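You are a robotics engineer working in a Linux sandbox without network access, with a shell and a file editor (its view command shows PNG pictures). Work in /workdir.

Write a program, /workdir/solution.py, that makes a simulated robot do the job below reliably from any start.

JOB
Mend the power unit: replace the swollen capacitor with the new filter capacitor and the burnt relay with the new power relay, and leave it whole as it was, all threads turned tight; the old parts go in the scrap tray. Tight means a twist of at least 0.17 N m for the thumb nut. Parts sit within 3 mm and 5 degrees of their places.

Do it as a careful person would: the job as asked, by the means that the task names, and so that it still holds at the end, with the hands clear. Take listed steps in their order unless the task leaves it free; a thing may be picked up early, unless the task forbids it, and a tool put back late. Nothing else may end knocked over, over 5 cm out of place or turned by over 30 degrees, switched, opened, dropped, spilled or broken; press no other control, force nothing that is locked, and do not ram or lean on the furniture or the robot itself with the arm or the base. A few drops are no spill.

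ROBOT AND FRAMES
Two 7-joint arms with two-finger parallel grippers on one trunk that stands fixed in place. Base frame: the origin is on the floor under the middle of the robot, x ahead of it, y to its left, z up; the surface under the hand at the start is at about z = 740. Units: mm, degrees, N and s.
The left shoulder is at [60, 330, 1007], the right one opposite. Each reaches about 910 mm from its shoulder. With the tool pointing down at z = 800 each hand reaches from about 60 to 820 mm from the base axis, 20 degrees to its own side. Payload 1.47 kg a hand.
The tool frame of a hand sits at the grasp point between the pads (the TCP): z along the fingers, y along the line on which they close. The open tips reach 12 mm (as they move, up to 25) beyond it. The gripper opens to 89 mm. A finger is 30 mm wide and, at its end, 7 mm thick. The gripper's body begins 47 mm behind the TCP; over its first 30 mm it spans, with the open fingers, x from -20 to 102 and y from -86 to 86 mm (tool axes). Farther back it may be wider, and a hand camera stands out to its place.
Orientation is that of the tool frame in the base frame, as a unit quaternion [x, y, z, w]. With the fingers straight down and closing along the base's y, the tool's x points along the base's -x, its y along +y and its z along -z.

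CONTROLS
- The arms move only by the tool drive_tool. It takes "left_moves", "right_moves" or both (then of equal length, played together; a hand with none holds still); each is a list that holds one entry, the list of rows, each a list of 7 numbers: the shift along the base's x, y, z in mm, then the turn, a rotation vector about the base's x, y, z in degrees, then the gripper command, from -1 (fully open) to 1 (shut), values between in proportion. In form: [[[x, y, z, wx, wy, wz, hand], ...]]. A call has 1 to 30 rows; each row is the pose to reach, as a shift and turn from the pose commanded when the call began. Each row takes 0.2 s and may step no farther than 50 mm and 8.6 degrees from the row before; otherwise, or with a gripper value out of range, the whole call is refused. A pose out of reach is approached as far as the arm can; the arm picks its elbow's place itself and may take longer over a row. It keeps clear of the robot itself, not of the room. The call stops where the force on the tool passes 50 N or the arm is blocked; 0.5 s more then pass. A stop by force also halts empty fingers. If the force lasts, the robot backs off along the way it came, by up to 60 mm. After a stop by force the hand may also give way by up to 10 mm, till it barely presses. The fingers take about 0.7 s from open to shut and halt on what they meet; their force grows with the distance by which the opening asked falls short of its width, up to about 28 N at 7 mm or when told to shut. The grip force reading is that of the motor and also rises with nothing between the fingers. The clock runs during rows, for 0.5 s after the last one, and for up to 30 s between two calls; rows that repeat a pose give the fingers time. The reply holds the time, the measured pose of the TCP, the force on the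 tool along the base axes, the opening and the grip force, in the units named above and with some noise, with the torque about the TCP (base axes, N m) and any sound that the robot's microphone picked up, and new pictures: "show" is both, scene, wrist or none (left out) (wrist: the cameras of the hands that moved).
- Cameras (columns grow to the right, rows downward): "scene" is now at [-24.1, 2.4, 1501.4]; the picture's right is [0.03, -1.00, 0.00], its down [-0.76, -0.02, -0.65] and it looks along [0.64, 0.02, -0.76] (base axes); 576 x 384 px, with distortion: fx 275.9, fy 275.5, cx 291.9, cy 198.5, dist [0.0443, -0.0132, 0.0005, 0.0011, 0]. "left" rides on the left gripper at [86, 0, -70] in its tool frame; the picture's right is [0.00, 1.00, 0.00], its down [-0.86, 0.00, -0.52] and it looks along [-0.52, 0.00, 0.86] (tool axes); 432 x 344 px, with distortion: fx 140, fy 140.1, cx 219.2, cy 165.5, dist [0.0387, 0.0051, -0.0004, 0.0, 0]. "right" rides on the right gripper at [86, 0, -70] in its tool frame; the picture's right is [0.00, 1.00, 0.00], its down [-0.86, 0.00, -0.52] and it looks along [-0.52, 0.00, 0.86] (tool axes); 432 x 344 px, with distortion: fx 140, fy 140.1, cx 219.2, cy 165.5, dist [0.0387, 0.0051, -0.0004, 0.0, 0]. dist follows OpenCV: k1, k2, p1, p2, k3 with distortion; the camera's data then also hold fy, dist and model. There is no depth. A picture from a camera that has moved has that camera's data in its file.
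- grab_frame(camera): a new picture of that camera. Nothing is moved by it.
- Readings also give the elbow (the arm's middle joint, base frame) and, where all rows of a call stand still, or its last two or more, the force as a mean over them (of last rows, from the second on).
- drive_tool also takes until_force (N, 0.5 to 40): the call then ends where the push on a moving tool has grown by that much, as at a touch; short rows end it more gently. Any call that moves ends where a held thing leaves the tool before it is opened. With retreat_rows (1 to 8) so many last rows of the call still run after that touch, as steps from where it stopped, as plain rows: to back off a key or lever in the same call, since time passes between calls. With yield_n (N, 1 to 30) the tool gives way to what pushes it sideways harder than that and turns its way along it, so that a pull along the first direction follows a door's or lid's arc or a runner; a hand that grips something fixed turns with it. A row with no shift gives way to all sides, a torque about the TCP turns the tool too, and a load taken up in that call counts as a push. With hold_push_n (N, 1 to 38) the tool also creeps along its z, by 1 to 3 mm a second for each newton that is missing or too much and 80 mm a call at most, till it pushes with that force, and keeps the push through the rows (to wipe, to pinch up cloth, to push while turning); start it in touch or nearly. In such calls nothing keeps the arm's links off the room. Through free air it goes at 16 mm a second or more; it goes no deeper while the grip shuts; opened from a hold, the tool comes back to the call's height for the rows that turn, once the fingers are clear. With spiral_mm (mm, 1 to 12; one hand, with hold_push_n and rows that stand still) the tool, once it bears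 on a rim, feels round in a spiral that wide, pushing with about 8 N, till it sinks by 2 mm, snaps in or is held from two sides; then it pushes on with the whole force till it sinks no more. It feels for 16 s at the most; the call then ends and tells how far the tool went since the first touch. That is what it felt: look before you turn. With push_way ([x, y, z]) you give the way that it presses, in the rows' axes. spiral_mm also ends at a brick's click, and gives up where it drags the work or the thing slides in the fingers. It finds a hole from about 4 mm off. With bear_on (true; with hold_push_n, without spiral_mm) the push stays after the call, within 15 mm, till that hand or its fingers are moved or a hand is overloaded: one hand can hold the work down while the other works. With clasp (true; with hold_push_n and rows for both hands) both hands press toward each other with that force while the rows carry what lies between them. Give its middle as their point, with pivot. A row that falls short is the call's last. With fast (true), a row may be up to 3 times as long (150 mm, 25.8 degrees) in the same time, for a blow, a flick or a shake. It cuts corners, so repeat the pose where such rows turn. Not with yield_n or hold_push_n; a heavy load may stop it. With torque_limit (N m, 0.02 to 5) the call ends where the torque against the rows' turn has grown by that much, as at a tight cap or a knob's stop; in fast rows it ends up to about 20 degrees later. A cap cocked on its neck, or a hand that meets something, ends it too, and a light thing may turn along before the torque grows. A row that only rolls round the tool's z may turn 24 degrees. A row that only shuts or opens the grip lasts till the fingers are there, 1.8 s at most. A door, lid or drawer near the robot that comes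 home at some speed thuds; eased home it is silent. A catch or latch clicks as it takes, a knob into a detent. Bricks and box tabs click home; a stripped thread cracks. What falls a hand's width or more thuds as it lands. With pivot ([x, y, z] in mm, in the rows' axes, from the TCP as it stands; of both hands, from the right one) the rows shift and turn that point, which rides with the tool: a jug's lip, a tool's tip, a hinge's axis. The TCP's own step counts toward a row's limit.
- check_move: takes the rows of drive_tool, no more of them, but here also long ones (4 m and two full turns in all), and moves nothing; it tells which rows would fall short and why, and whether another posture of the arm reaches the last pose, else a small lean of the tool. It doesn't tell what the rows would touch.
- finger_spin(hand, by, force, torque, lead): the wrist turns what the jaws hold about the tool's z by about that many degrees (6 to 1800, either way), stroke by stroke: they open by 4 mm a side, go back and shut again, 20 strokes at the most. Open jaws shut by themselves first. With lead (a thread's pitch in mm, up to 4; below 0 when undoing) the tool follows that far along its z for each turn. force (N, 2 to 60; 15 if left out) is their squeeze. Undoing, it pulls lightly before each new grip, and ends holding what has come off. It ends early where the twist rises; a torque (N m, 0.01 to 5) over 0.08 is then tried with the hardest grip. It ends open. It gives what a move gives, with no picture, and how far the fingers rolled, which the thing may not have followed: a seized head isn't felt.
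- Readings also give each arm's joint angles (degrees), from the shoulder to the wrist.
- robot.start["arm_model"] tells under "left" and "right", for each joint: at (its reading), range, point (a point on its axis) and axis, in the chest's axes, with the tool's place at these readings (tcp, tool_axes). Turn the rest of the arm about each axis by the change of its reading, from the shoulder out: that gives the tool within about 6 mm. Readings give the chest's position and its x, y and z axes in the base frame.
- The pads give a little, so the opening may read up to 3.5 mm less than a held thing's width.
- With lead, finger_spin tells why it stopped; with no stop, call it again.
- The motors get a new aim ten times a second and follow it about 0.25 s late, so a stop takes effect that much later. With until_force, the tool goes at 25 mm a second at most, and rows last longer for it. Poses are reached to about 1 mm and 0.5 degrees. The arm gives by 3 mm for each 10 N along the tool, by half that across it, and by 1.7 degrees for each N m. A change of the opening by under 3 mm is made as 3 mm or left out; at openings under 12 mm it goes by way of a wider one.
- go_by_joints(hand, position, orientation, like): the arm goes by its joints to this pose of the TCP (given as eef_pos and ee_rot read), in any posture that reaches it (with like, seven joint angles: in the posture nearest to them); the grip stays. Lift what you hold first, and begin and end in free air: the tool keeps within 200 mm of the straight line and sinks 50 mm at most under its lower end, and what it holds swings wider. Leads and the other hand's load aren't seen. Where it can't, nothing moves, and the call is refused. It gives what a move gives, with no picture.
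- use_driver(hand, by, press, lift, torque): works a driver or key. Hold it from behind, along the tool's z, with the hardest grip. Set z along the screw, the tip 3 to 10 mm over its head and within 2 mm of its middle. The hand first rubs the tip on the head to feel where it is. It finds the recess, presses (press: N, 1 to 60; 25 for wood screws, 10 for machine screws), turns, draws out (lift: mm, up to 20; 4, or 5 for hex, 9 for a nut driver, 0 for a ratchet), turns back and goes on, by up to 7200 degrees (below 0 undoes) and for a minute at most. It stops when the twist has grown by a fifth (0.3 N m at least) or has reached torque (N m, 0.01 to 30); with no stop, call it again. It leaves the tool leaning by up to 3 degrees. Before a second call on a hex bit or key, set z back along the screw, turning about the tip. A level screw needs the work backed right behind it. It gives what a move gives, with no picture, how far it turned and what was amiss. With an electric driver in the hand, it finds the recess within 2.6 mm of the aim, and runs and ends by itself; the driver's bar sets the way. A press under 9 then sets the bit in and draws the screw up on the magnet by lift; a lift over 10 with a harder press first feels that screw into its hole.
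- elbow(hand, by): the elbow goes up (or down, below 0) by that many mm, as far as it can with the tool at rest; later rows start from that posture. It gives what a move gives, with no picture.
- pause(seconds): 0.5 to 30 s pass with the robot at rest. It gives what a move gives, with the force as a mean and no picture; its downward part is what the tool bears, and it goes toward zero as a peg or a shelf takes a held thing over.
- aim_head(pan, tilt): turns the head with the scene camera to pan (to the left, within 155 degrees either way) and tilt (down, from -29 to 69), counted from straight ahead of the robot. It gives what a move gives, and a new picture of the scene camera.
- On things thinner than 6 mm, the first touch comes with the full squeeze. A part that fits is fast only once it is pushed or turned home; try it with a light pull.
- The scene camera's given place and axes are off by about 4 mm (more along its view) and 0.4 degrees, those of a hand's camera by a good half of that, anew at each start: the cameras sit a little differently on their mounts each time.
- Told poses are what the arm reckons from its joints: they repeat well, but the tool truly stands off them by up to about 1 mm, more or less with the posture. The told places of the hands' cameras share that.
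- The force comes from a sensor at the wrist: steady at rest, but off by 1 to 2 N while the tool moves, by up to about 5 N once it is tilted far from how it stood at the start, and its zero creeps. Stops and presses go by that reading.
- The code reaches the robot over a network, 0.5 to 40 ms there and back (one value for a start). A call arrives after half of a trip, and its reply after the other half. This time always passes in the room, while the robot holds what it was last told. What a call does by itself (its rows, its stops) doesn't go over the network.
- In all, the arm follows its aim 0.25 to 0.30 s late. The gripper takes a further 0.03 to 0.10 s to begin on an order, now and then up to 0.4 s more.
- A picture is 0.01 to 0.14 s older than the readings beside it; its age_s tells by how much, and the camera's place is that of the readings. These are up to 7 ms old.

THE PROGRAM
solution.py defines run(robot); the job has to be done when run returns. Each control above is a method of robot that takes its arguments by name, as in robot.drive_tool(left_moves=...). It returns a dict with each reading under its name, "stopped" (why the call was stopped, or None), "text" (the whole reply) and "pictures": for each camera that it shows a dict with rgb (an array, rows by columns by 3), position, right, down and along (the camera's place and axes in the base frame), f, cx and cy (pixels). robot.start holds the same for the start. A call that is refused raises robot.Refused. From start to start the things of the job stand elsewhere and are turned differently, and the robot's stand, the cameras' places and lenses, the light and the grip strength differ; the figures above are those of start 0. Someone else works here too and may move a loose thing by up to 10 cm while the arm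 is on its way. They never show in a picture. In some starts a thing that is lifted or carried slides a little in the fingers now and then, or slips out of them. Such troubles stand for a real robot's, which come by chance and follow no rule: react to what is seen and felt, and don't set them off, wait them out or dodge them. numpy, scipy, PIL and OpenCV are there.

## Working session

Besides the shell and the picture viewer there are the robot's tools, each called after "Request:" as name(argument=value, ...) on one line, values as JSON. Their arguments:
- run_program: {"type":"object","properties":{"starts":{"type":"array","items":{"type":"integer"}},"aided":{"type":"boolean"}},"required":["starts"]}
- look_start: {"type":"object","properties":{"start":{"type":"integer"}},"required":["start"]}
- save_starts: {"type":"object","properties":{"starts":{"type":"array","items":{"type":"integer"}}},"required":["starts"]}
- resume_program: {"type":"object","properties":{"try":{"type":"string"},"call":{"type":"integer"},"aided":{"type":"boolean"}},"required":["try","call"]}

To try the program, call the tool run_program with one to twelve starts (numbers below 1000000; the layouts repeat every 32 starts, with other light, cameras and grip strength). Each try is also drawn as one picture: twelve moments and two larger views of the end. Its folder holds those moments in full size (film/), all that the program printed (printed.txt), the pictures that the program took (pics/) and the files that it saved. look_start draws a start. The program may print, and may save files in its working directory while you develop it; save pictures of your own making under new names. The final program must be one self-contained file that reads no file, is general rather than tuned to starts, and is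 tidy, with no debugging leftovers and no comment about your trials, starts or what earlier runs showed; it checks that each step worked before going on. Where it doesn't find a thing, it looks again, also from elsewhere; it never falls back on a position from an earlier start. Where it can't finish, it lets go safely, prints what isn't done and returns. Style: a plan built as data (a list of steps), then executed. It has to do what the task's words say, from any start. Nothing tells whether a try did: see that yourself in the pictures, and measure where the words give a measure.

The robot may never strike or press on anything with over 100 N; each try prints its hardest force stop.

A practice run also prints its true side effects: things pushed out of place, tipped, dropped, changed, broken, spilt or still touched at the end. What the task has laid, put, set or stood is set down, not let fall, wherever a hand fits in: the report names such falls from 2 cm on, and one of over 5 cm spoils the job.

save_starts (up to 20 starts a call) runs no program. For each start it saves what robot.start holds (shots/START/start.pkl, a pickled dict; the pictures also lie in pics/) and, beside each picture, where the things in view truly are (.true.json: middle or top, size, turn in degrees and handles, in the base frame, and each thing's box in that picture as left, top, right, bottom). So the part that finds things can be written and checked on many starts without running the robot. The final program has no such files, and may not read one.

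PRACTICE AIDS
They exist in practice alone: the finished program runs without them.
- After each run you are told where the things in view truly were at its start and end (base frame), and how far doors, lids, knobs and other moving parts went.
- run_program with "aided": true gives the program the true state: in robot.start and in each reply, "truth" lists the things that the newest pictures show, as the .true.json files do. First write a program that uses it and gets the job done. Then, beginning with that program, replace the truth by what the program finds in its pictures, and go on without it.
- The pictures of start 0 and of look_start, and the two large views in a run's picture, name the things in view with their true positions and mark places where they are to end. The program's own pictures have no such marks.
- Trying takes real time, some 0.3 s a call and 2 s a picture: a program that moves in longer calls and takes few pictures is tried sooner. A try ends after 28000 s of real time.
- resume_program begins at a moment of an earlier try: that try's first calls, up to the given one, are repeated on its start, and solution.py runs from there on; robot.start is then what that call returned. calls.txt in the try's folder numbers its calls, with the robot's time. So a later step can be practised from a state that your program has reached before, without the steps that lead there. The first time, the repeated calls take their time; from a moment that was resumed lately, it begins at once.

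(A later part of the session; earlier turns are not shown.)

```bash
cd /workdir/dev/src; cat 25_view.py
```

```text
# ---------------------------------------------------------------- pictures

NOMINAL_MOUNT = shift(86, 0, -70) @ turn(y=-31.12) @ turn(z=90)

# Hue (middle, half width), and the ranges of saturation and of brightness against the picture's highlights.
COLOURS = {
    "table": ((195, 30), (0.04, 0.24), (0.6, 9)),
    "slate": ((215, 14), (0.20, 0.60), (0.12, 0.85)),
    "blue": ((228, 12), (0.33, 9), (0.10, 9)),
    "orange": ((22, 14), (0.26, 9), (0.06, 9)),
    "red": ((0, 10), (0.45, 9), (0.22, 9)),
    "yellow": ((51, 11), (0.30, 9), (0.40, 9)),
    "brass": ((42, 12), (0.30, 9), (0.15, 9)),
    "bore": ((30, 35), (0.40, 9), (-9, 0.72)),
    "brown": ((33, 22), (0.13, 0.68), (-9, 0.8)),
    "grey": ((0, 999), (-9, 0.2), (0.2, 0.78)),
    "silver": ((0, 999), (-9, 0.28), (0.25, 9)),
    "white": ((0, 999), (-9, 0.055), (0.85, 9)),
    "black": ((0, 999), (-9, 9), (-9, 0.28)),
}
# How much a match proves, for colours that the surroundings have as well.
PROOF = {"silver": 0.05, "black": 0.6}


def ramp(value, width):
    return np.clip(0.5 + value / width, 0, 1)


class View:
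    """A hand camera's picture and the camera's pose (x right, y down, z along the view)."""

    def __init__(self, picture, tool, width, mount):
        rgb = np.asarray(picture["rgb"], np.float32)
        body = rgb[-34:, 170:270].mean((0, 1))
        rgb = rgb * (body.mean() / body)
        self.rgb = rgb / np.percentile(rgb[:260].max(-1), 88)
        self.lens = np.array([[picture["f"], 0, picture["cx"] - 0.5],
                              [0, picture.get("fy", picture["f"]), picture["cy"] - 0.5], [0, 0, 1]])
        self.dist = np.array(picture.get("dist", np.zeros(5)), float)
        self.tool, self.width, self.pose = tool, width, tool @ mount
        self.eye = self.pose[:3, 3]
        self.hsv = cv2.cvtColor(cv2.GaussianBlur(self.rgb, (0, 0), 0.7), cv2.COLOR_RGB2HSV)
        self.clear = np.zeros(rgb.shape[:2], np.float32)
        self.clear[2:-2, 2:-2] = 1
        self.maps = {}

    def pixels(self, points):
        """Where points of the base frame show in the picture."""
        local = (np.asarray(points, float) - self.eye) @ self.pose[:3, :3]
        x, y = np.moveaxis(np.clip(local[..., :2] / np.maximum(local[..., 2:], 1e-3), -3, 3), -1, 0)
        k1, k2, p1, p2, k3 = self.dist
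        r2 = x * x + y * y
        scale = 1 + np.minimum(r2, 4) * (k1 + np.minimum(r2, 4) * (k2 + k3 * np.minimum(r2, 4)))
        bent = np.stack([x * scale + 2 * p1 * x * y + p2 * (r2 + 2 * x * x),
                         y * scale + p1 * (r2 + 2 * y * y) + 2 * p2 * x * y], -1)
        return bent * self.lens.diagonal()[:2] + self.lens[:2, 2]

    def on_level(self, pixels, z):
        """The points at height z that show at these pixels."""
        pixels = np.asarray(pixels, float)
        straight = cv2.undistortPoints(pixels.reshape(-1, 1, 2), self.lens, self.dist).reshape(pixels.shape)
        rays = np.concatenate([straight, np.ones_like(straight[..., :1])], -1) @ self.pose[:3, :3].T
        return self.eye + rays * (z - self.eye[2]) / np.minimum(rays[..., 2:], -1e-3)

    def without(self, hulls):
        """A copy in which whatever lies in line with each of these sets of corners counts as hidden."""
        view = copy.copy(self)
        view.clear, view.maps = self.clear.copy(), {}
        for points in hulls:
            hull = cv2.convexHull(np.round(self.pixels(points)).astype(np.int32))
            cv2.fillConvexPoly(view.clear, hull, 0)
            cv2.polylines(view.clear, [hull], True, 0, 2)
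        return view

    def without_hand(self):
        tip, half = tip_reach(self.width), self.width / 2
        pad = [(0, 0), (7.5, 0), (12, 14), (0, 46), (15, 46)]
        link = [(2, 34), (20, 34), (2, 66), (86 - half, tip + 62)]
        hulls = [[(x, side * (half + out), tip - back) for out, back in outline for x in (-FINGER_HALF, FINGER_HALF)]
                 for outline in (pad, link) for side in (-1, 1)]
        hulls.append([(x, y, -57) for x in (0, 53) for y in (-60, 60)])
        return self.without([carry(self.tool, hull) for hull in hulls])

    def colour(self, name):
        """For each pixel up to 1 where it has that colour, less than 0 where it hasn't, and 0 where it is hidden."""
        if name.startswith("not "):
            return 0.4 * self.clear - self.colour(name[4:])
        if name not in self.maps:
            (hue, hues), (pale, rich), (dim, bright) = COLOURS[name]
            h, s, v = np.moveaxis(self.hsv, -1, 0)
            if name == "bore":
                v = v / np.maximum(cv2.morphologyEx(v, cv2.MORPH_CLOSE, np.ones((11, 11))), 1e-3)
            match = (ramp(hues - np.abs(wrap(h - hue)), 6) * ramp(s - pale, 0.04 + 0.15 * max(pale, 0))
                     * ramp(rich - s, 0.08) * ramp(v - dim, 0.1) * ramp(bright - v, 0.12))
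            self.maps[name] = (((0.6 + PROOF.get(name, 1)) * match - 0.6) * self.clear).astype(np.float32)
        return self.maps[name]

    def outlines(self):
        """A map of twice the size that peaks on edges, faint or strong, and tells which way they run."""
        if "outlines" not in self.maps:
            large = cv2.resize(self.rgb, None, fx=2, fy=2, interpolation=cv2.INTER_CUBIC)
            light = cv2.GaussianBlur(np.maximum(large, 0.01) ** 1.5, (0, 0), 1.0)
            dx, dy = (cv2.Sobel(light, -1, *order, scale=0.25) for order in ((1, 0), (0, 1)))
            xx, yy, xy = (dx * dx).sum(-1), (dy * dy).sum(-1), (dx * dy).sum(-1)
            around = cv2.GaussianBlur(xx + yy, (0, 0), 3.0) + 0.001 * light.mean(-1) ** (2 / 3)
            self.maps["outlines"] = np.dstack([xx - yy, 2 * xy]) / around[..., None]
        return self.maps["outlines"]

    @staticmethod
    def read(image, pixels, method=cv2.INTER_LINEAR):
        """The image's values at pixels given as a table of rows and columns."""
        return cv2.remap(image, pixels.astype(np.float32), None, method, borderMode=cv2.BORDER_CONSTANT)

    def shows(self, name, points):
        """The colour's agreement at points of the base frame, given as a table of rows and columns."""
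        return self.read(self.colour(name), self.pixels(points))


# ---------------------------------------------------------------- fitting shapes to pictures

def nudged(pose, pivot, axes, nudges):
    """The pose after each row of nudges: a shift along the axes and a turn about them at the pivot."""
    nudges, pivot, axes = np.atleast_2d(nudges), carry(pose, pivot), axes[:3, :3]
    turns = Rot.from_rotvec(nudges[:, 3:] @ axes.T, degrees=True).as_matrix()
    poses = np.tile(np.eye(4), (len(nudges), 1, 1))
    poses[:, :3, :3] = turns @ pose[:3, :3]
    poses[:, :3, 3] = pivot + nudges[:, :3] @ axes.T + turns @ (pose[:3, 3] - pivot)
    return poses


def likeness(shape, poses, views):
    """How well the shape's colours agree with the pictures at each pose, from -1 to 1."""
    poses = np.reshape(poses, (-1, 4, 4))
    turns = poses[:, :3, :3].transpose(0, 2, 1)
    points, normals = shape.spots[:, 0] @ turns + poses[:, None, :3, 3], shape.spots[:, 1] @ turns
    score, total = np.zeros(len(poses)), np.zeros(len(poses))
    for view in views:
        toward = view.eye - points
        areas = np.maximum(np.sum(normals * toward, -1), 0) / np.sum(toward * toward, -1) ** 1.5
        pixels = view.pixels(points)
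        for name in np.unique(shape.colours):
            chosen = shape.colours == name
            score += np.sum(areas[:, chosen] * view.read(view.colour(name), pixels[:, chosen]), 1)
        total += np.sum(areas * (0.4 + 0.6 * view.read(view.clear, pixels)), 1)
    return score / max(total.max(), 1e-9)


def seek(shape, pose, views, spread, axes=LEVEL, rounds=9, count=140):
    """Search round a pose for the one where the colours agree best. Gives it and its likeness."""
    random, spread = np.random.default_rng(1), np.array(spread, float)
    middle, reach = np.zeros(6), spread
    for _ in range(rounds):
        nudges = np.vstack([middle, middle + reach * random.normal(size=(count, 6))])
        far = np.sum((nudges / np.maximum(spread, 1e-9)) ** 2, 1)
        scores = likeness(shape, nudged(pose, shape.middle, axes, nudges), views) - 0.002 * far
        best = nudges[np.argsort(-scores)[:count // 12]]
        middle, reach = best[:count // 30].mean(0), 0.3 * reach + 0.8 * best.std(0)
    found = nudged(pose, shape.middle, axes, middle)[0]
    return found, likeness(shape, found, views)[0]


def edges_in_sight(shape, pose, view):
    """The shape's outlines, creases and painted borders that face the camera."""
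    eye = carry(inv(pose), view.eye)
    points, _, first, second, _ = np.moveaxis(shape.edges, 1, 0)
    facing = np.array([np.sum(normal * unit_vector(eye - points), 1) for normal in (first, second)])
    crease = (np.sum(first * second, 1) < 0.7) & (facing.min(0) > 0.2)
    return shape.edges[(((facing[0] > 0) ^ (facing[1] > 0)) | crease) & ~hidden(points, eye, shape.solids)]


def trace(shape, pose, views, spread, axes=LEVEL):
    """Search round a pose for the one whose edges the pictures show best. It must fit clearly better to lie far off.

    Colours play no part, as a glossy thing takes on those of its surroundings when seen from close by.
    """
    random, spread, sights = np.random.default_rng(1), np.array(spread, float), []
    for view in views:
        points, ways = np.moveaxis(edges_in_sight(shape, pose, view)[:, :2], 1, 0)
        x, y = (view.pixels(carry(pose, points + ways)) - view.pixels(carry(pose, points))).T
        lengths = np.hypot(x, y) + 1e-6
        sights.append((view, points, np.c_[y * y - x * x, -2 * x * y] / lengths[:, None] / lengths.sum()))
    nudges = random.normal(size=(1500, 6)) * random.uniform(0.1, 1.5, (1500, 1))
    for jitter in 0.25 * 0.65 ** np.arange(7):
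        poses = nudged(pose, shape.middle, axes, nudges * spread)
        scores = -0.03 * np.sum(np.log1p((4 * nudges) ** 2) + 0.3 * nudges ** 2, 1)
        for view, points, weights in sights:
            pixels = view.pixels(points @ poses[:, :3, :3].transpose(0, 2, 1) + poses[:, None, :3, 3])
            scores += np.einsum("nec,ec->n", view.read(view.outlines(), 2 * pixels + 0.5), weights)
        best = nudges[np.argsort(-scores)[:40]]
        one, other = best[random.integers(40, size=(2, 400))]
        nudges = np.vstack([best, np.repeat(best, 10, 0) + 0.5 * (one - other) * (jitter < 0.15)
                            + jitter * random.normal(size=(400, 6)) * random.uniform(size=(400, 1))])
    return poses[scores.argmax()]


# Blur spreads the bright side of an edge into the dark one, by up to so many pixels.
GLARE = 0.8


def edge_offsets(shape, pose, view, reach):
    """The shape's points on edges in sight, their normals in the picture, and where the picture has an edge."""
    edges = edges_in_sight(shape, pose, view)
    pixels = view.pixels(carry(pose, edges[:, 0]))
    shown = view.read(view.clear, pixels[None])[0] > 0.9 if len(edges) else []
    (points, ways, _, _, warm), pixels = np.moveaxis(edges[shown], 1, 0), pixels[shown]
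    if not len(points):
        return points, pixels, np.zeros(0), np.zeros(0)
    along = unit_vector(view.pixels(carry(pose, points + 0.5 * ways)) - pixels)
    across = along[:, ::-1] * (1, -1)
    sense = np.sign(np.sum((view.pixels(carry(pose, points + 0.5 * unit_vector(warm))) - pixels) * across, 1))
    steps = np.arange(-reach - 1, reach + 1.01, 0.5)
    scan = pixels[:, None] + steps[:, None] * across[:, None]
    profile = sum(view.read(view.rgb, scan + side * along[:, None], cv2.INTER_CUBIC) for side in (-1, 0, 1)) / 3
    profile = cv2.GaussianBlur(profile, (5, 1), 1.0, borderType=cv2.BORDER_REPLICATE)
    slope = np.linalg.norm(profile[:, 2:] - profile[:, :-2], axis=-1)
    warmth = (profile[..., 0] - profile[..., 2]) / (np.abs(profile[..., 0] + profile[..., 2]) + 0.08)
    before, here, after = slope[:, :-2], slope[:, 1:-1], slope[:, 2:]
    peaks = here * (here >= before) * (here > after)
    peaks *= ramp(sense[:, None] * (warmth[:, 4:] - warmth[:, :-4]) + 0.015, 0.06)
    rows, best = np.arange(len(points)), np.argmax(peaks * np.exp(-(steps[2:-2] / reach) ** 2), 1)
    bend = np.minimum(before + after - 2 * here, -1e-6)[rows, best]
    offsets = steps[2:-2][best] + np.clip(0.25 * (before - after)[rows, best] / bend, -0.25, 0.25)
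    one, other = np.maximum([profile[rows, best].sum(1), profile[rows, best + 4].sum(1)], 0.01)
    offsets -= GLARE * (one - other) / (one + other)
    return points, across, offsets, peaks[rows, best] ** 2 / (peaks[rows, best] ** 2 + 0.04 ** 2)


def snap(shape, pose, views, spread, axes=LEVEL, reaches=(3, 3, 2, 2, 1.5, 1.5, 1.5)):
    """Move a nearly right pose till the shape's edges lie on the pictures'. Gives it and the share that do."""
    nudge, share = np.zeros(6), 0.0
    prior = 1 / np.maximum(spread, 1e-3) ** 2
    for reach in reaches:
        poses = nudged(pose, shape.middle, axes, nudge + np.vstack([np.zeros(6), 0.01 * np.eye(6)]))
        rows = []
        for view in views:
            points, across, offsets, trust = edge_offsets(shape, poses[0], view, reach)
            pixels = view.pixels([carry(each, points) for each in poses])
            rows.append(np.c_[np.sum((pixels[1:] - pixels[0]) * across, -1).T / 0.01, offsets, trust])
        rows = np.vstack(rows)
        slopes, offsets, trust, step = rows[:, :6], rows[:, 6], rows[:, 7], np.zeros(6)
        for scale in (0.6 * reach, 0.35 * reach, 0.3 * reach):
            weights = trust / (1 + ((offsets - slopes @ step) / scale) ** 2) ** 2
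            step = np.linalg.solve(slopes.T * weights @ slopes + np.diag(prior),
                                   slopes.T @ (weights * offsets) - prior * nudge)
        nudge += step
        share = np.sum(trust * (np.abs(offsets - slopes @ step) < 0.75)) / max(len(trust), 20)
    return nudged(pose, shape.middle, axes, nudge)[0], share


def find_mount(picture, width):
    """How a hand's camera truly sits, from where its own fingers show in a picture."""
    view, pads = View(picture, np.eye(4), width, NOMINAL_MOUNT), pad_shape(width)
    rough, _ = seek(pads, np.eye(4), [view], (2, 2, 1, 0, 0, 0), NOMINAL_MOUNT)
    fine, share = snap(pads, rough, [view], (3, 3, 4, 0, 0, 0), NOMINAL_MOUNT, (4, 3, 3, 2, 2, 1.5, 1.5))
    return inv(fine) @ NOMINAL_MOUNT, share


def grid(x, y, z, step):
    """A table of level points that covers these ranges."""
    return np.stack(np.broadcast_arrays(np.arange(*x, step)[:, None], np.arange(*y, step), z), -1)


def find_table(views):
    """The ranges of x and y that the table's top covers, or None."""
    points = grid((150, 1100), (-700, 900), TABLE, 5)
    top = np.max([view.shows("table", points) for view in views], 0) > 0.3
    _, labels, sizes, _ = cv2.connectedComponentsWithStats(cv2.morphologyEx(
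        top.astype(np.uint8), cv2.MORPH_OPEN, np.ones((5, 5))))
    if len(sizes) < 2 or sizes[1:, cv2.CC_STAT_AREA].max() < 3000:
        return None
    x, y, _ = points[labels == 1 + sizes[1:, cv2.CC_STAT_AREA].argmax()].T
    return tuple(np.percentile(x, [0.3, 99.7])), tuple(np.percentile(y, [0.3, 99.7]))


def search(thing, rest, count, views, x, y, level):
    """Look for a thing that rests in this way within these ranges. Gives the poses where its colours agree best."""
    shape, step, found = thing.shape, thing.size / 5, []
    anchor = carry(rest, shape.spots[shape.colours == thing.colour, 0].mean(0))
    cells = grid(x, y, level + anchor[2], step)
    if cells.size:
        cells = cells[np.max([view.shows(thing.colour, cells) for view in views], 0) > 0.05]
    if not cells.size:
        return found
    turned = np.array([turn(z=yaw) @ shift(*-anchor) @ rest for yaw in thing.yaws])
    tried = np.concatenate([shift(*cell) @ turned for cell in cells[::1 + len(cells) // 300]])
    scores = likeness(shape, tried, views)
    while len(found) < count and scores.max() > 0:
        pose = tried[scores.argmax()]
        found.append(seek(shape, pose, views, (0.6 * step, 0.6 * step, 0, 0, 0, 9), rounds=6, count=90)[0])
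        alike = tried[:, :3, thing.axis] @ pose[:3, thing.axis] > 0.7
        scores[alike & (np.linalg.norm((tried - pose)[:, :3, 3], axis=1) < thing.size)] = -1
    return found
```

```bash
cd /workdir/dev/src; cat 27_things.py
```

```text
# ---------------------------------------------------------------- the things of the job

def pad_shape(width):
    """The outlines of the finger pads in the tool frame; they tell how the camera sits on its mount."""
    pads = NOTHING
    for side in (-1, 1):
        outline = (line((15, 1.5 * side, -1), (15, 5 * side, -1), (1, 0, 0), step=0.6)
                   + line((15, 7.85 * side, -3), (15, 7.85 * side, -11), (1, 0, 0), step=1.6)
                   + line((15, 8.8 * side, -18), (15, 8.8 * side, -32), (1, 0, 0), step=2)
                   + line((11, 0.45 * side, 0), (-10, 0.45 * side, 0), (0, -side, 0), step=2)
                   + line((-14.9, 0, -4), (-14.9, 0, -34), (0, -side, 0), step=2)
                   + face(rectangle((-15, 15), (-40, 0)), 0, "black", side).placed(turn(x=90))
                   + face(rectangle((0, 40), sorted((0, 8 * side))), 15, "black").placed(turn(y=90)))
        pads += outline.placed(shift(0, side * width / 2, tip_reach(width)))
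    return pads


# The unit's frame lies on the table under its middle, with y toward the transformer.
STUD = shift(0, -48, 0)
BASE_TOP, SOCKET_TOP, STUD_TOP = 27.0, 36.8, 90.0
SOCKETS = (patch(square(13.8), SOCKET_TOP, "cream", 1.5).placed(STUD @ shift(x=-31))
           + patch(rectangle((-11.9, 11.9), (-14.8, 14.8)), SOCKET_TOP, "cream", 1.5).placed(STUD @ shift(x=31)))
SOCKET_BLOCKS = [box(STUD @ shift(x=x), (-14, 14), (-15, 15), (BASE_TOP, SOCKET_TOP)) for x in (-31, 31)]
PEGS = sum((patch(square(2.8), 31, "black", 1.5).placed(STUD @ shift(x, y)) for x in (-52, 52) for y in (-22.3, 22.3)),
           NOTHING)
UNIT = (prism(rectangle((-66.7, 66.7), (-94.7, 94.7)), (3, BASE_TOP), "slate", step=4).edges_only()
        + face(rectangle((-37, 66), (-16, 10)), BASE_TOP, "slate", step=8)
        + face(rectangle((-66, -38), (-16, 7)), BASE_TOP, "slate", step=8)
        + face(rectangle((40, 66), (10, 94)), BASE_TOP, "slate", step=8)
        + face(rectangle((-66, 66), (-94, -79)), BASE_TOP, "slate", step=8)
        + face(rectangle((-66, 66), (84, 94)), BASE_TOP, "slate", step=8)
        + patch(rectangle((-58, -40), (11, 81)), BASE_TOP, "yellow", 4)
        + patch(rectangle((-10, 10), (22, 76)), 81, None, 5)
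        + face(rectangle((-30, -17), (31, 65)), 74, "brass", step=5) + (SOCKETS + PEGS).edges_only()
        + solid((-67, 67), (-95, 95), (3, BASE_TOP)) + solid((-15, 15), (17, 80), (BASE_TOP, 81))
        + solid((-33, 33), (28, 68), (BASE_TOP + 8, 74)) + solid((-3, 3), (-3, 3), (BASE_TOP, STUD_TOP)).placed(STUD))

# A part's frame lies under the middle of its body, with z from the pins to the head and the key mark toward -y.
CAPACITOR = sum((line((3 * side, -14.6, 4), (3 * side, -14.6, 33), (0.17 * side, -1, 0), warm=(-side, 0, 0))
                 for side in (-1, 1)),
                prism(circle(14.75), (0.6, 35.3), "blue", None, "blue") + patch(circle(12.4, 24), 35.3, "silver"))
CAPACITOR.colours = np.where((CAPACITOR.spots[:, 0, 1] < -14.4) & (CAPACITOR.spots[:, 0, 2] > 3), "silver",
                             CAPACITOR.colours)
RELAY = sum((line((12.8, -12, 3.6), (12.8, 12, 3.6), (1, 0, 0), warm=UP).placed(turn(z=angle))
             for angle in (0, 90, 180, 270)),
            prism(square(12.55), (3.6, 29.3), "orange", "orange", rims=(1,))
            + prism(square(12.55), (0, 3.6), "black", None, "black", rims=(0,)))
OLD_CAPACITOR = prism(circle(14.75), (0.6, 35.3), "brown", "brown", "brown")
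OLD_RELAY = prism(square(12.55), (0, 29.3), "brown", "brown", "black")
BORE = face(circle(2.4, 10), 0, "bore", 6.0, 1.2) + patch(circle(2.9, 20), 0, None)
NUT = sum((solid((-10.6, 10.6), (-4.4, 4.4), (4, 13)).placed(turn(z=angle)) for angle in (0, 45, 90, 135)),
          prism(circle(11, 28), (4, 13), "brass", "brass", "brass", step=2)
          + prism(circle(6.5, 12), (0, 4), "brass", None, None, 3, (0,))
          + BORE.placed(shift(z=13)) + BORE.placed(turn(x=180)))
VENTS = [side * x for side in (-1, 1) for x in (20, 27, 34, 41, 48)]
GUARD = sum((patch(rectangle((x - 1.5, x + 1.5), (-17.5, 17.5)), 56, None, 6) for x in VENTS),
            prism(rectangle((-58, 58), (-28, 28)), (0, 56), "grey", "grey", step=4, rims=(1,)))
TRAY_FLOOR = 4.0
TRAY = sum((solid((-65, 65), sorted((46 * side, 50 * side)), (0, 22))
            + solid(sorted((61 * side, 65 * side)), (-50, 50), (0, 22)) for side in (-1, 1)),
           prism(rectangle((-63, 63), (-48, 48)), (0, 22), "red", "red", step=7, rims=(1,))
           + solid((-65, 65), (-50, 50), (0, TRAY_FLOOR)))
POSTER_LEAN = turn(y=-60)
POSTER = ((patch(rectangle((0, 297), (-210, 210)), 0, None, 12)
           + face(rectangle((0, 60), (-210, 210)), 0, "not table", step=14)
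           + solid((0, 297), (-210, 210), (-40, 0))).placed(POSTER_LEAN)
          + face(rectangle((-36, 0), (-250, 250)), 0, "table", step=14)
          + face(rectangle((0, 45), (210, 270)), 0, "table", step=10)
          + face(rectangle((0, 45), (-270, -210)), 0, "table", step=10))
PINS = 8.0
OFFER_HOLD = 10.5
LEAN = 25.0


class Thing:
    """A thing on the table: how it looks, the room that it takes, and where it was last seen."""

    def __init__(self, name, shape, colour, size, bounds=None, yaws=range(0, 360, 15)):
        self.name, self.shape, self.colour, self.size = name, shape, colour, size
        self.bounds, self.rests, self.yaws, self.axis = bounds or shape.solids, [LEVEL], yaws, 0
        self.seen, self.recalled, self.holder, self.fitted, self.fell = None, None, None, False, False

    @property
    def pose(self):
        return self.seen

    @property
    def middle(self):
        return carry(self.pose, self.bounds[0].pose[:3, 3])

    def boxes(self, frame=LEVEL):
        return [] if self.pose is None else [Box(frame @ self.pose @ pose, half) for pose, half in self.bounds]

    def look_alikes(self, pose):
        """This pose, and others that may be taken for it."""
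        return [pose]


class Piece(Thing):
    """A thing that belongs on the unit, at its home. It is either fitted there, held, or lies loose.

    It is picked up for one of three purposes: to use it, to move it elsewhere, or to tip it onto a better face.
    """

    def __init__(self, name, shape, colour, extent, unit, home, fitted, depth, pins=0.0, is_round=False):
        x, y, z = extent
        super().__init__(name, shape, colour, y, [box(LEVEL, (-x / 2, x / 2), (-y / 2, y / 2), (0, z))])
        self.unit, self.home, self.fitted, self.is_new = unit, STUD @ home, fitted, not fitted
        self.width, self.length, self.depth, self.pins, self.is_round = y, z, depth, pins, is_round
        self.grip, self.purpose, self.up, self.close_views, self.axis = None, None, UP, [], 2 * (x == y)
        self.rests = [shift(z=pins), shift(z=z) @ turn(y=180), shift(z=y / 2) @ turn(x=-90)]
        if x != y:
            self.rests.append(shift(z=x / 2) @ turn(y=90))

    @property
    def pose(self):
        if self.holder:
            return self.holder.pose @ self.grip
        return self.place if self.fitted else self.seen

    @property
    def place(self):
        return None if self.unit.pose is None else self.unit.pose @ self.home

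    @property
    def top(self):
        return self.face_toward(self.pose[2, :3])

    def look_alikes(self, pose):
        middle = self.bounds[0].pose
        flipped = pose @ middle @ turn(y=180) @ inv(middle)
        return [pose, raised(flipped, -self.pins * round(pose[2, 2]))]

    def face_toward(self, direction):
        """The normal, in its own frame, of the part of its surface that faces most in this direction."""
        if abs(unit_vector(direction)[2]) > 0.7:
            return np.sign(direction[2]) * UP
        angle = heading(direction)
        return turn(z=angle if self.is_round else 90 * round(angle / 90))[:3, 0]

    def span(self, way):
        """How far it extends along a direction of its own frame."""
        if self.is_round:
            return self.width * np.hypot(*way[:2]) + self.length * abs(way[2])
        return 2 * np.abs(way) @ self.bounds[0].half

    def tips_left(self, top):
        """How often it has to be tipped before it can be used, if this face is up."""
        if self.pins:
            return int(self.is_new and abs(top[2]) > 0.5)
        return 0 if top[2] > 0.5 else 1 if abs(top[2]) < 0.5 and (self.is_round or abs(top[0]) > 0.5) else 2

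    def tipped(self, tool):
        """What points up when a hand that takes it at this slanting pose has tipped it, all but onto its next face."""
        toward = -tool[:3, 2] @ self.pose[:3, :3]
        return unit_vector(self.face_toward(toward - toward @ self.top * self.top) + 0.14 * self.top)

    def head_grasp(self, depth=None):
        """The tool pose, in its own frame, at which the fingertips reach this far down from its head.

        The hand that takes a plug-in part leans toward the robot, as it can't reach the sockets otherwise.
        """
        head = shift(z=self.length - (self.depth if depth is None else depth))
        if self.pins:
            head = head @ shift(x=-6) @ turn(y=-LEAN) @ shift(x=FINGER_HALF) @ turn(z=180)
        return head @ FINGERS_DOWN @ shift(z=-tip_reach(self.width))

    def resting(self, x, y, level, yaw):
        """The pose in which it would rest at this spot once set down, turned by yaw about the vertical."""
        pose = turn(z=yaw) @ aligning(self.pose[:3, :3] @ self.up, UP) @ self.pose
        high = self.span(self.up) / 2 + self.pins * (self.up[2] > 0.5)
        return shift(*(x, y, level + high) - carry(pose, self.bounds[0].pose[:3, 3])) @ pose

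    def _grasp_frames(self):
        """Frames at its middle, with z out of its top and y along a line on which the fingers can close."""
        top, axes = self.top, np.eye(4)
        lies = abs(top[2]) < 0.5
        ahead = -UP if lies else np.array([-1.0, 0, 0])
        axes[:3, :3] = np.array([ahead, np.cross(top, ahead), top]).T
        turned = [axes @ turn(z=yaw) for yaw in range(0, 360, 30 if self.is_round and not lies else 90)]
        return [self.pose @ self.bounds[0].pose @ each for each in turned if abs(self.span(each[:3, 1]) - self.width) < 1]

    def _tipping_grasps(self):
        """Slanting grasps after which the hand can set it on a better face without meeting the table first."""
        balls, rise = hand_balls(self.width + 16), max(self.span(self.top) / 2 - 22, 0)
        radii = balls[:, 3] + 7 * (balls[:, 3] > 10)
        for frame, pitch, aside, deep in itertools.product(self._grasp_frames(), (35, 45, 55, 62), (0, 6, 11), (1, 4)):
            for side in (-1, 1):
                tool = (frame @ shift(z=rise) @ turn(y=side * pitch) @ turn(x=180)
                        @ shift(x=-side * aside, z=deep - tip_reach(self.width)))
                up, points = self.tipped(tool), carry(inv(self.pose @ self.bounds[0].pose) @ tool, balls[:, :3])
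                fall = max((radii - points @ up).max() - self.span(up) / 2, 0)
                if fall < 5 and self.tips_left(up) < self.tips_left(self.top):
                    yield 0.3 * pitch + aside - 4 * deep + 3 * fall, tool

    def grasps(self, purpose):
        """Tool poses that take it from above, each with how awkward it is.

        A new part is taken by its pin end for use, with the pins toward the camera, so that its head stands out.
        """
        top, frames = self.top, self._grasp_frames()
        if purpose == "tip":
            yield from self._tipping_grasps()
        if purpose == "tip" or purpose == "use" and self.tips_left(top):
            return
        alongs, pitches = (0, 7, -7), (0, 15, -15, 30, -30, 45, -45)
        rolls = (0, 12, -12, 24, -24, 36, -36) if abs(top[2]) < 0.5 and self.is_round else (0, 8, -8, 16, -16)
        if purpose == "use" and self.is_new:
            frames, alongs, pitches = frames[:1], (self.length / 2 - OFFER_HOLD + FINGER_HALF,), (0, 12, 22)
        elif purpose == "use" and not self.pins:
            alongs = pitches = rolls = (0,)
        high = self.span(top)
        depth = min(26, high - (3 if self.pins else 1.5)) - high / 2
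        for frame, along, pitch, roll in itertools.product(frames, alongs, pitches, rolls):
            dip = FINGER_HALF * np.sin(np.radians(abs(pitch))) + np.sin(np.radians(abs(roll))) * self.width / 4
            tool = (frame @ shift(x=along, z=max(-2 - depth, 0)) @ turn(x=roll) @ turn(y=pitch) @ turn(x=180)
                    @ shift(z=max(depth - dip, 1) - tip_reach(self.width)))
            backward = purpose == "use" and not (self.pins or self.is_round) and frame is not frames[0]
            yield 2 * abs(along) + abs(pitch) + abs(roll) * (1 if self.is_round else 3) + 20 * backward, tool


def read_stripe(view, pose):
    """The turn about a capacitor's axis that brings its frame's -y to the pale stripe, or None."""
    angles = np.arange(-180.0, 180.0, 2.0)
    outward = np.c_[np.sin(np.radians(angles)), -np.cos(np.radians(angles)), 0 * angles]
    points = carry(pose, 15 * outward[:, None] + np.arange(13.0, 33.0)[:, None] * UP)
    facing = np.sum(outward @ pose[:3, :3].T * unit_vector(view.eye - points[:, 0]), 1)
    pixels = view.pixels(points)
    red, _, blue = np.moveaxis(view.read(view.rgb, pixels), -1, 0)
    pale = np.percentile(np.clip(red / np.maximum(blue, 0.05), 0, 1), 30, axis=1)
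    shown = (view.read(view.clear, pixels).mean(1) > 0.7) & (facing > 0.25)

    def round_about(values, steps):
        return np.array([np.roll(values, step) for step in steps])

    flanks = np.maximum(round_about(pale, (9, 10, 11)).mean(0), round_about(pale, (-9, -10, -11)).mean(0))
    contrast = (round_about(pale, range(-5, 6)).mean(0) - flanks) * round_about(shown, range(-11, 12)).all(0)
    return angles[contrast.argmax()] if contrast.max() > 0.2 else None


def read_label(view, pose):
    """The turn about a relay's axis that brings its frame's -y to the bar beside the print on its head, or None."""
    if unit_vector(view.eye - pose[:3, 3]) @ pose[:3, 2] < 0.5:
        return None
    x, y, _ = np.moveaxis(grid((-12, 12.1), (-12.5, 12.6), 0, 0.5), -1, 0)
    bar = (np.abs(y + 10.6) < 0.8) & (np.abs(x) < 10)
    lines = (np.abs(np.abs(x + 1.1) - 3.7) < 1.7) & (np.abs(y - 0.5) < 8.5)
    label, matches = (1.5 * bar + lines).astype(np.float32), []
    for angle in (0, 90, 180, 270):
        pixels = view.pixels(carry(pose @ turn(z=angle), grid((-15, 15.1), (-15, 15.1), 29.6, 0.5)))
        red, green, blue = np.moveaxis(view.read(view.rgb, pixels, cv2.INTER_CUBIC), -1, 0)
        paint = np.clip(2.5 * (red - blue), 0, np.maximum(red, 0))
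        closed = cv2.morphologyEx(np.pad(paint, 8), cv2.MORPH_CLOSE, np.ones((9, 9)))[8:-8, 8:-8]
        ink = (closed - paint) / (closed + 0.1)
        matches.append(cv2.matchTemplate(np.sqrt(ink), label, cv2.TM_CCOEFF_NORMED).max())
    second, first = np.sort(matches)[-2:]
    return 90.0 * np.argmax(matches) if first > max(second + 0.12, 0.5) else None
```

```bash
cd /workdir/dev/src; cat 30_arm.py
```

```text
# ---------------------------------------------------------------- moving an arm

# Low things that aren't looked for, such as the spares holder, count as a layer on the table.
LOW_CLUTTER, CLUTTER = 10.0, 18.0
SWAYS = (8, 3, 0)


class Arm:
    """One arm: its latest readings, and moves that keep it clear of the room."""

    LINK_MARGIN = 18.0

    def __init__(self, rig, side):
        self.rig, self.side = rig, side
        self.chain = Chain(rig.reply, side)
        self.aim = self.pose
        self.command = -1.0
        self.held = None
        self.mounts, self.barred = [], []

    def _reading(self, name):
        return self.rig.reply[f"{self.side}_{name}"]

    @property
    def pose(self):
        pose = shift(*self._reading("eef_pos"))
        pose[:3, :3] = Rot.from_quat(self._reading("ee_rot")).as_matrix()
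        return pose

    @property
    def joints(self):
        return np.array(self._reading("joint angles"))

    @property
    def width(self):
        return self._reading("width")

    @property
    def force(self):
        return np.array(self.rig.reply.get(f"{self.side}_mean force", self._reading("force")))

    @property
    def torque(self):
        return np.array(self._reading("ft_torque"))

    @property
    def other(self):
        return self.rig.left if self.side == "right" else self.rig.right

    @property
    def parked(self):
        return apart(self.aim, self.rig.home(self)) < 1

    def view_of(self, picture):
        """The view of a picture just taken. Pictures with the open, empty hand also tell how the camera sits."""
        if self.width > OPEN - 3 and len(self.mounts) < 6:
            self.mounts.append(find_mount(picture, self.width))
        mounts, shares = map(np.array, zip(*self.mounts))
        return View(picture, self.pose, self.width, np.average(mounts, 0, (shares + 0.01) ** 8)).without_hand()

    def look(self):
        self.rest(1)
        return self.view_of(self.rig.robot.grab_frame(camera=self.side)["pictures"][self.side])

    def move(self, *goals, step=30.0, hold=0, **options):
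        """Go straight from pose to pose. Tells why the move was stopped, or None."""
        poses = [pose for a, b in zip((self.aim,) + goals, goals) for pose in poses_between(a, b, step, 7.5)]
        while poses:
            now, poses = poses[:24], poses[24:]
            rows = [[*(pose - self.aim)[:3, 3], *rotvec(pose @ inv(self.aim)), self.command] for pose in now]
            rows += rows[-1:] * (0 if poses else hold)
            stopped = self.rig.call("drive_tool", **{self.side + "_moves": [np.array(rows).tolist()]}, **options)
            if stopped and "row's line" in stopped:
                way = (now[-1] - self.aim)[:3, 3]
                share = np.clip((self.pose - self.aim)[:3, 3] @ way / max(way @ way, 1e-9), 0, 1)
                self.aim = shift(*way * share) @ self.aim
            elif stopped or any("out of reach" in key for key in self.rig.reply):
                self.aim = self.pose
                stopped = stopped or "out of reach"
            else:
                self.aim = at_height(now[-1], self.pose[2, 3]) if "hold_push_n" in options else now[-1]
            if stopped:
                return stopped
        return None

    def go(self, goal, step=30.0, hold=0):
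        """A straight move through free air."""
        self._check(self.move(goal, step=step, hold=hold))

    def _check(self, stopped):
        self.rig.check_holds()
        if stopped:
            raise Slipped(f"the {self.side} hand was stopped: {stopped}")

    def feel(self, goal, force=4.0, step=5.0):
        """Go toward a pose till something is touched. Tells how many mm of the way were left."""
        stopped = self.move(goal, step=step, until_force=force)
        self._check(stopped and "force on the tool changed" not in stopped and stopped)
        return float(np.linalg.norm((goal - self.pose)[:3, 3])) if stopped else 0.0

    def rest(self, rows=3):
        """Stand still for a moment, which gives the force as a mean."""
        self.move(self.aim, hold=rows - 1)

    def steady_force(self):
        self.rest()
        return self.force

    def open(self, width=OPEN):
        self.command = float(np.clip(1 - 2 * width / OPEN, -1, 1))
        for rows in (1, 3):
            if abs(self.width - width) > 2.5:
                self.rest(rows)
        if self.held:
            self.held.seen, self.held.holder, self.held = self.held.pose, None, None

    def shut(self):
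        self.command = 1.0
        self.move(self.aim)
        self.rest(2)
        return self.width

    def hold(self, piece, pose=None, purpose="use"):
        """Note that the piece, at this pose, is now in this hand, where the fingers have centred it."""
        piece.up = piece.tipped(self.pose) if purpose == "tip" else piece.top if pose is None else UP
        middle = piece.bounds[0].pose
        grip = inv(self.pose) @ (piece.pose if pose is None else pose) @ middle
        grip = aligning(grip[:3, :3] @ piece.face_toward(grip[1, :3]), (0, 1, 0)) @ grip
        grip[1, 3] = 0
        piece.grip, piece.holder, piece.purpose, self.held = grip @ inv(middle), self, purpose, piece
        piece.fitted, piece.fell, piece.close_views = False, False, []

    def grips(self, piece):
        return -4.5 < self.width - piece.width < 4

    def spin(self, **options):
        stopped = self.rig.call("finger_spin", hand=self.side, **options)
        self.aim = self.pose
        self.command = 1.0 if self._reading("gripper_force") > 8 else 1 - 2 * self.width / OPEN
        return stopped or ""

    def balls(self, width=None):
        """Balls in the tool frame that cover the hand with what it holds, or else the empty hand at this opening."""
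        balls = hand_balls(self.width if width is None else width)
        if width is not None or not self.held:
            return balls
        pose, half = self.held.bounds[0]
        filling = itertools.product(*(np.linspace(6 - reach, reach - 6, int(reach / 9) + 1) for reach in half))
        points = np.vstack([carry(pose, list(filling)), [(0, y, 6 - self.held.pins) for y in (-5, 5)]])
        return np.vstack([balls, np.c_[carry(self.held.grip, points), np.full(len(points), 7)]])

    def hand_gap(self, poses, boxes, width=None):
        """How far the hand stays from the boxes at these tool poses."""
        balls = self.balls(width)
        return (distance_to(boxes, np.array([carry(pose, balls[:, :3]) for pose in poses])) - balls[:, 3]).min()

    def above(self, pose):
        """The lowest pose straight above this one in which the hand and its load are clear of the things."""
        boxes, poses = self.rig.obstacles(floor=LOW_CLUTTER), [raised(pose, up) for up in range(0, 120, 4)]
        return next((each for each in poses if self.hand_gap([each], boxes) > 8), poses[-1])

    def _padded_balls(self, postures, width=None):
        """The middles and radii of balls that cover the arm, with a margin, and the hand with its load."""
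        middles, radii = self.chain.balls(postures, self.balls(width))
        return middles, radii + self.LINK_MARGIN * (np.arange(len(radii)) < LINKS)

    def _gaps(self, paths, boxes, width=None, shun_other=True):
        """How far the links and the hand stay from the boxes and the other arm, for each posture of these paths."""
        middles, radii = self._padded_balls(paths.reshape(-1, 7), width)
        gaps = np.minimum(distance_to(boxes, middles), self.other.distance(middles) if shun_other else 1e4) - radii
        return np.minimum.reduceat(gaps, [0, LINKS], 1).reshape(*paths.shape[:2], 2)

    def distance(self, points):
        """How far these points are from this arm as it stands, less a margin."""
        middles, radii = self.chain.balls(self.joints, self.balls())
        between = cdist(points.reshape(-1, 3), middles[0, radii > 5.8]) - radii[radii > 5.8]
        return between.min(-1).reshape(points.shape[:-1]) - 8

    def _merits(self, firsts, poses, width=None):
        """How well each posture for the first pose suits straight moves through the others."""
        way = [pose for a, b in zip(poses, poses[1:]) for pose in poses_between(a, b, 25, 10)]
        paths = self.chain.follow(firsts, [poses[0]] + way)
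        middles, radii = self._padded_balls(paths.reshape(-1, 7))
        gap = distance_to(self.rig.obstacles(floor=0), middles[:, :LINKS]) - radii[:LINKS]
        gap = np.minimum(gap.reshape(len(paths), -1).min(1),
                         self._gaps(paths, self.rig.room(), width, self.other.parked).min((1, 2)))
        play, bend = self.chain.play(paths).min(1), paths[..., 3].min(1)
        merit = (np.minimum(gap, 30) + np.minimum(play, 25) + 0.6 * np.minimum(np.abs(paths[..., 5]).min(1), 25)
                 + np.minimum(bend, 55) - 0.25 * np.abs(firsts[:, 2])
                 - 0.08 * np.abs(firsts[:, 4]) - 0.02 * np.abs(firsts - self.joints).sum(1))
        return np.where((gap > 0) & (play > 7) & (bend > 35), merit, -np.inf)

    def postures_for(self, poses, width=None):
        """Postures for the first pose from which the others can be reached in straight moves, best first."""
        firsts = self.chain.postures(poses[0], self.joints)
        merits = self._merits(firsts, poses, width) if len(firsts) else np.zeros(0)
        order = np.argsort(-merits)[:np.isfinite(merits).sum()]
        return firsts[order], merits[order]

    def reaches(self, *poses, width=None):
        is_barred = any(np.abs((poses[0] - pose) * (20, 20, 20, 1)).max() < 5 for pose in self.barred)
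        return not is_barred and len(self.postures_for(poses, width)[0]) > 0

    def fits(self, poses, margin, width=None, floor=0.0):
        """Whether the hand has room at these poses, and the arm can go straight from one to the next."""
        boxes = self.rig.room() + self.rig.obstacles(floor=floor)
        return self.hand_gap(poses, boxes, width) > margin and self.reaches(*poses, width=width)

    def leads_through(self, *poses):
        """Whether straight moves lead through these poses from the posture that the arm has now."""
        return bool(np.isfinite(self._merits(self.joints[None], [self.aim, *poses])[0]))

    def _free(self, paths, boxes):
        """Which paths of postures keep away from the boxes and the other arm, as far as their ends allow."""
        gaps, along = self._gaps(paths, boxes), np.linspace(0, 1, paths.shape[1])[:, None]
        needed = np.minimum(gaps[:, :1] - 2 + 15 * along, gaps[:, -1:] - 2 + 15 * (1 - along))
        needed = np.minimum(needed, (-8, 5) if self.held else (8, 12))
        return (gaps >= needed).all((1, 2)) & (gaps[:, -1] > -8).all(1)

    def _route(self, goal, boxes):
        """Postures that lead to the goal posture without coming near anything, or None."""
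        start, halfway = self.joints, (self.joints + goal) / 2

        def paths(vias, count):
            return np.concatenate([np.linspace(start, vias, count), np.linspace(vias, goal, count)]).swapaxes(0, 1)

        for spread in (0, 8, 16, 28, 40):
            vias = halfway + spread * self.rig.random.normal(size=(60 if spread else 1, 7))
            vias = vias[self._free(paths(vias, 10), boxes) & (self.chain.play(vias) > 3)]
            for via in sorted(vias, key=lambda each: np.linalg.norm(each - halfway)):
                if self._free(paths(via[None], 60), boxes)[0]:
                    return [via, goal] if spread else [goal]
        return None

    def _kept_low(self, postures, boxes, sway):
        """Bend the way through these postures so that the load stays low and far from the table's edges.

        That is where a fall does least harm. The way sways aside by so many steps at most.
        Gives the postures of the bent way, and its poses.
        """
        stations = np.clip(np.arange(-4, len(postures) + 4), 0, len(postures) - 1)
        postures = postures[stations]
        poses, (balls, radii) = self.chain.forward(postures)[0], self._padded_balls(postures)
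        middles = (poses @ self.held.grip @ self.held.bounds[0].pose)[:, :3, 3]
        course = np.linspace(middles[0], middles[-1], stations[-1] + 1)[stations]
        wrists = poses[:, :3, 3] - 290 * poses[:, :3, 2] - self.chain.points[0]
        stretch = max(*np.linalg.norm(wrists[[0, -1]], axis=1), 690)
        across = unit_vector(np.cross(UP, course[-1] - course[0] + (0, 1e-3, 0)))
        offsets = np.array([14 * out * across + 10 * up * UP for out in range(-sway, sway + 1) for up in range(-7, 11)])
        steps = cdist(offsets, offsets)
        steps, home = np.where(steps < 18, np.hypot(steps, 12), np.inf), np.abs(offsets).sum(1).argmin()
        total, came = np.where(np.arange(len(offsets)) == home, 0, np.inf), []
        for station in range(1, len(stations)):
            spots = course[station] + offsets
            risk = np.maximum(spots[:, 2] - TABLE, 1) * (1 + (140 / np.maximum(self.rig.inland(spots), 20)) ** 2)
            options = total + steps * risk[:, None]
            came.append(options.argmin(1))
            total, shifts = options.min(1), spots - middles[station]
            live = np.isfinite(total) & (spots[:, 2] > TABLE)
            outer = balls[station, 5:] + shifts[live, None]
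            gaps = (np.minimum(distance_to(boxes, outer), self.other.distance(outer)) - radii[5:]).min(1)
            excess = np.linalg.norm(wrists[station] + shifts[live], axis=1) - stretch
            total[live] += 300 * (np.maximum(12 - gaps, 0) ** 2 + np.maximum(excess, 0) ** 2)
            total[~live] = np.inf
        nodes = [home]
        for before in reversed(came):
            nodes.insert(0, before[nodes[0]])
        bends = offsets[nodes]
        bends[1:-1] = (bends[:-2] + 2 * bends[1:-1] + bends[2:]) / 4
        poses[:, :3, 3] += course + bends - middles
        return self.chain.follow(postures, [poses] * 4)[:, -1], list(poses)

    def _low_route(self, goal, boxes, sway):
        """Postures that lead to the goal posture while the load stays low, or None."""
        postures, _ = self._kept_low(np.linspace(self.joints, goal, 25), boxes, sway)
        for stride in (4, 2):
            route = postures[::stride]
            path = np.vstack([np.linspace(a, b, 4) for a, b in zip(route, route[1:])])
            if self.chain.play(route[1:]).min() > 3 and self._free(path[None], boxes)[0]:
                return list(route[1:])
        return None

    def _direct_way(self, poses, winding, boxes, least):
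        """Poses that lead to the first of these by plain moves and end in a posture of at least this merit, or None.

        On top of the shortest turn, the hand rolls by the winding on its way.
        """
        way = [self.aim] + poses_between(self.aim, poses[0], 15, 6, 60 if winding else 1)
        way = [pose @ turn(z=roll) for pose, roll in zip(way, np.linspace(0, winding, len(way)))]
        path = self.chain.follow(self.joints, way)
        if self.chain.play(path).min() < 6 or not self._merits(path[:, -1], poses) > least:
            return None
        if not self.held or len(way) == 2:
            return poses[:1] if self._free(path, boxes)[0] else None
        for sway in SWAYS:
            way = self._kept_low(path[0, ::2 if winding else 1], boxes, sway)[1][1:-1] + poses[:1]
            bent = self.chain.follow(self.joints, [self.aim] + way)
            if self.chain.play(bent).min() > 6 and self._free(bent, boxes) and self._merits(bent[:, -1], poses) > least:
                return way
        return None

    def travel(self, pose, then=(), onward=()):
        """Go to a pose in free air, in a posture that suits the straight moves then to come and, if it can, onward."""
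        poses = [pose, *then, *onward] if onward and self.reaches(pose, *then, *onward) else [pose, *then]
        boxes = self.rig.room() + self.rig.obstacles(floor=LOW_CLUTTER if self.held else CLUTTER)
        for _ in range(3):
            goals, merits = self.postures_for(poses)
            least = max(merits, default=-1e3) - (60 if self.held else 14)
            ways = (self._direct_way(poses, winding, boxes, least) for winding in (0, 360, -360)[:3 if self.held else 1])
            way = next(filter(None, ways), None)
            if way:
                return self._check(self.move(*way, step=40))
            routes = itertools.chain((self._low_route(goal, boxes, sway) for goal in goals[:12:3] for sway in SWAYS
                                      if self.held),
                                     (self._route(goal, boxes) for goal in goals[:8]))
            route = next(filter(None, routes), None)
            if route and self._follow(route, pose):
                return None
        self.barred.append(pose)
        raise Slipped(f"the {self.side} arm has no free way to {np.round(pose[:3, 3])}")

    def _follow(self, route, end):
        """Go through the postures of a route in short legs. Tells whether the robot took them all."""
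        for target in route:
            start = self.joints
            legs = int(np.ceil(np.max(np.abs(target - start) / [25, 20, 30, 25, 60, 40, 120]) + 1e-6))
            for leg in range(1, legs + 1):
                posture = start + (target - start) * leg / legs
                pose = end if leg == legs and target is route[-1] else self.chain.forward(posture)[0][0]
                try:
                    stopped = self.rig.call("go_by_joints", hand=self.side, position=pose[:3, 3].tolist(),
                                            orientation=Rot.from_matrix(pose[:3, :3]).as_quat().tolist(),
                                            like=posture.tolist())
                except self.rig.robot.Refused:
                    return False
                self.aim = self.pose if stopped else pose
                self._check(stopped)
        return True
```

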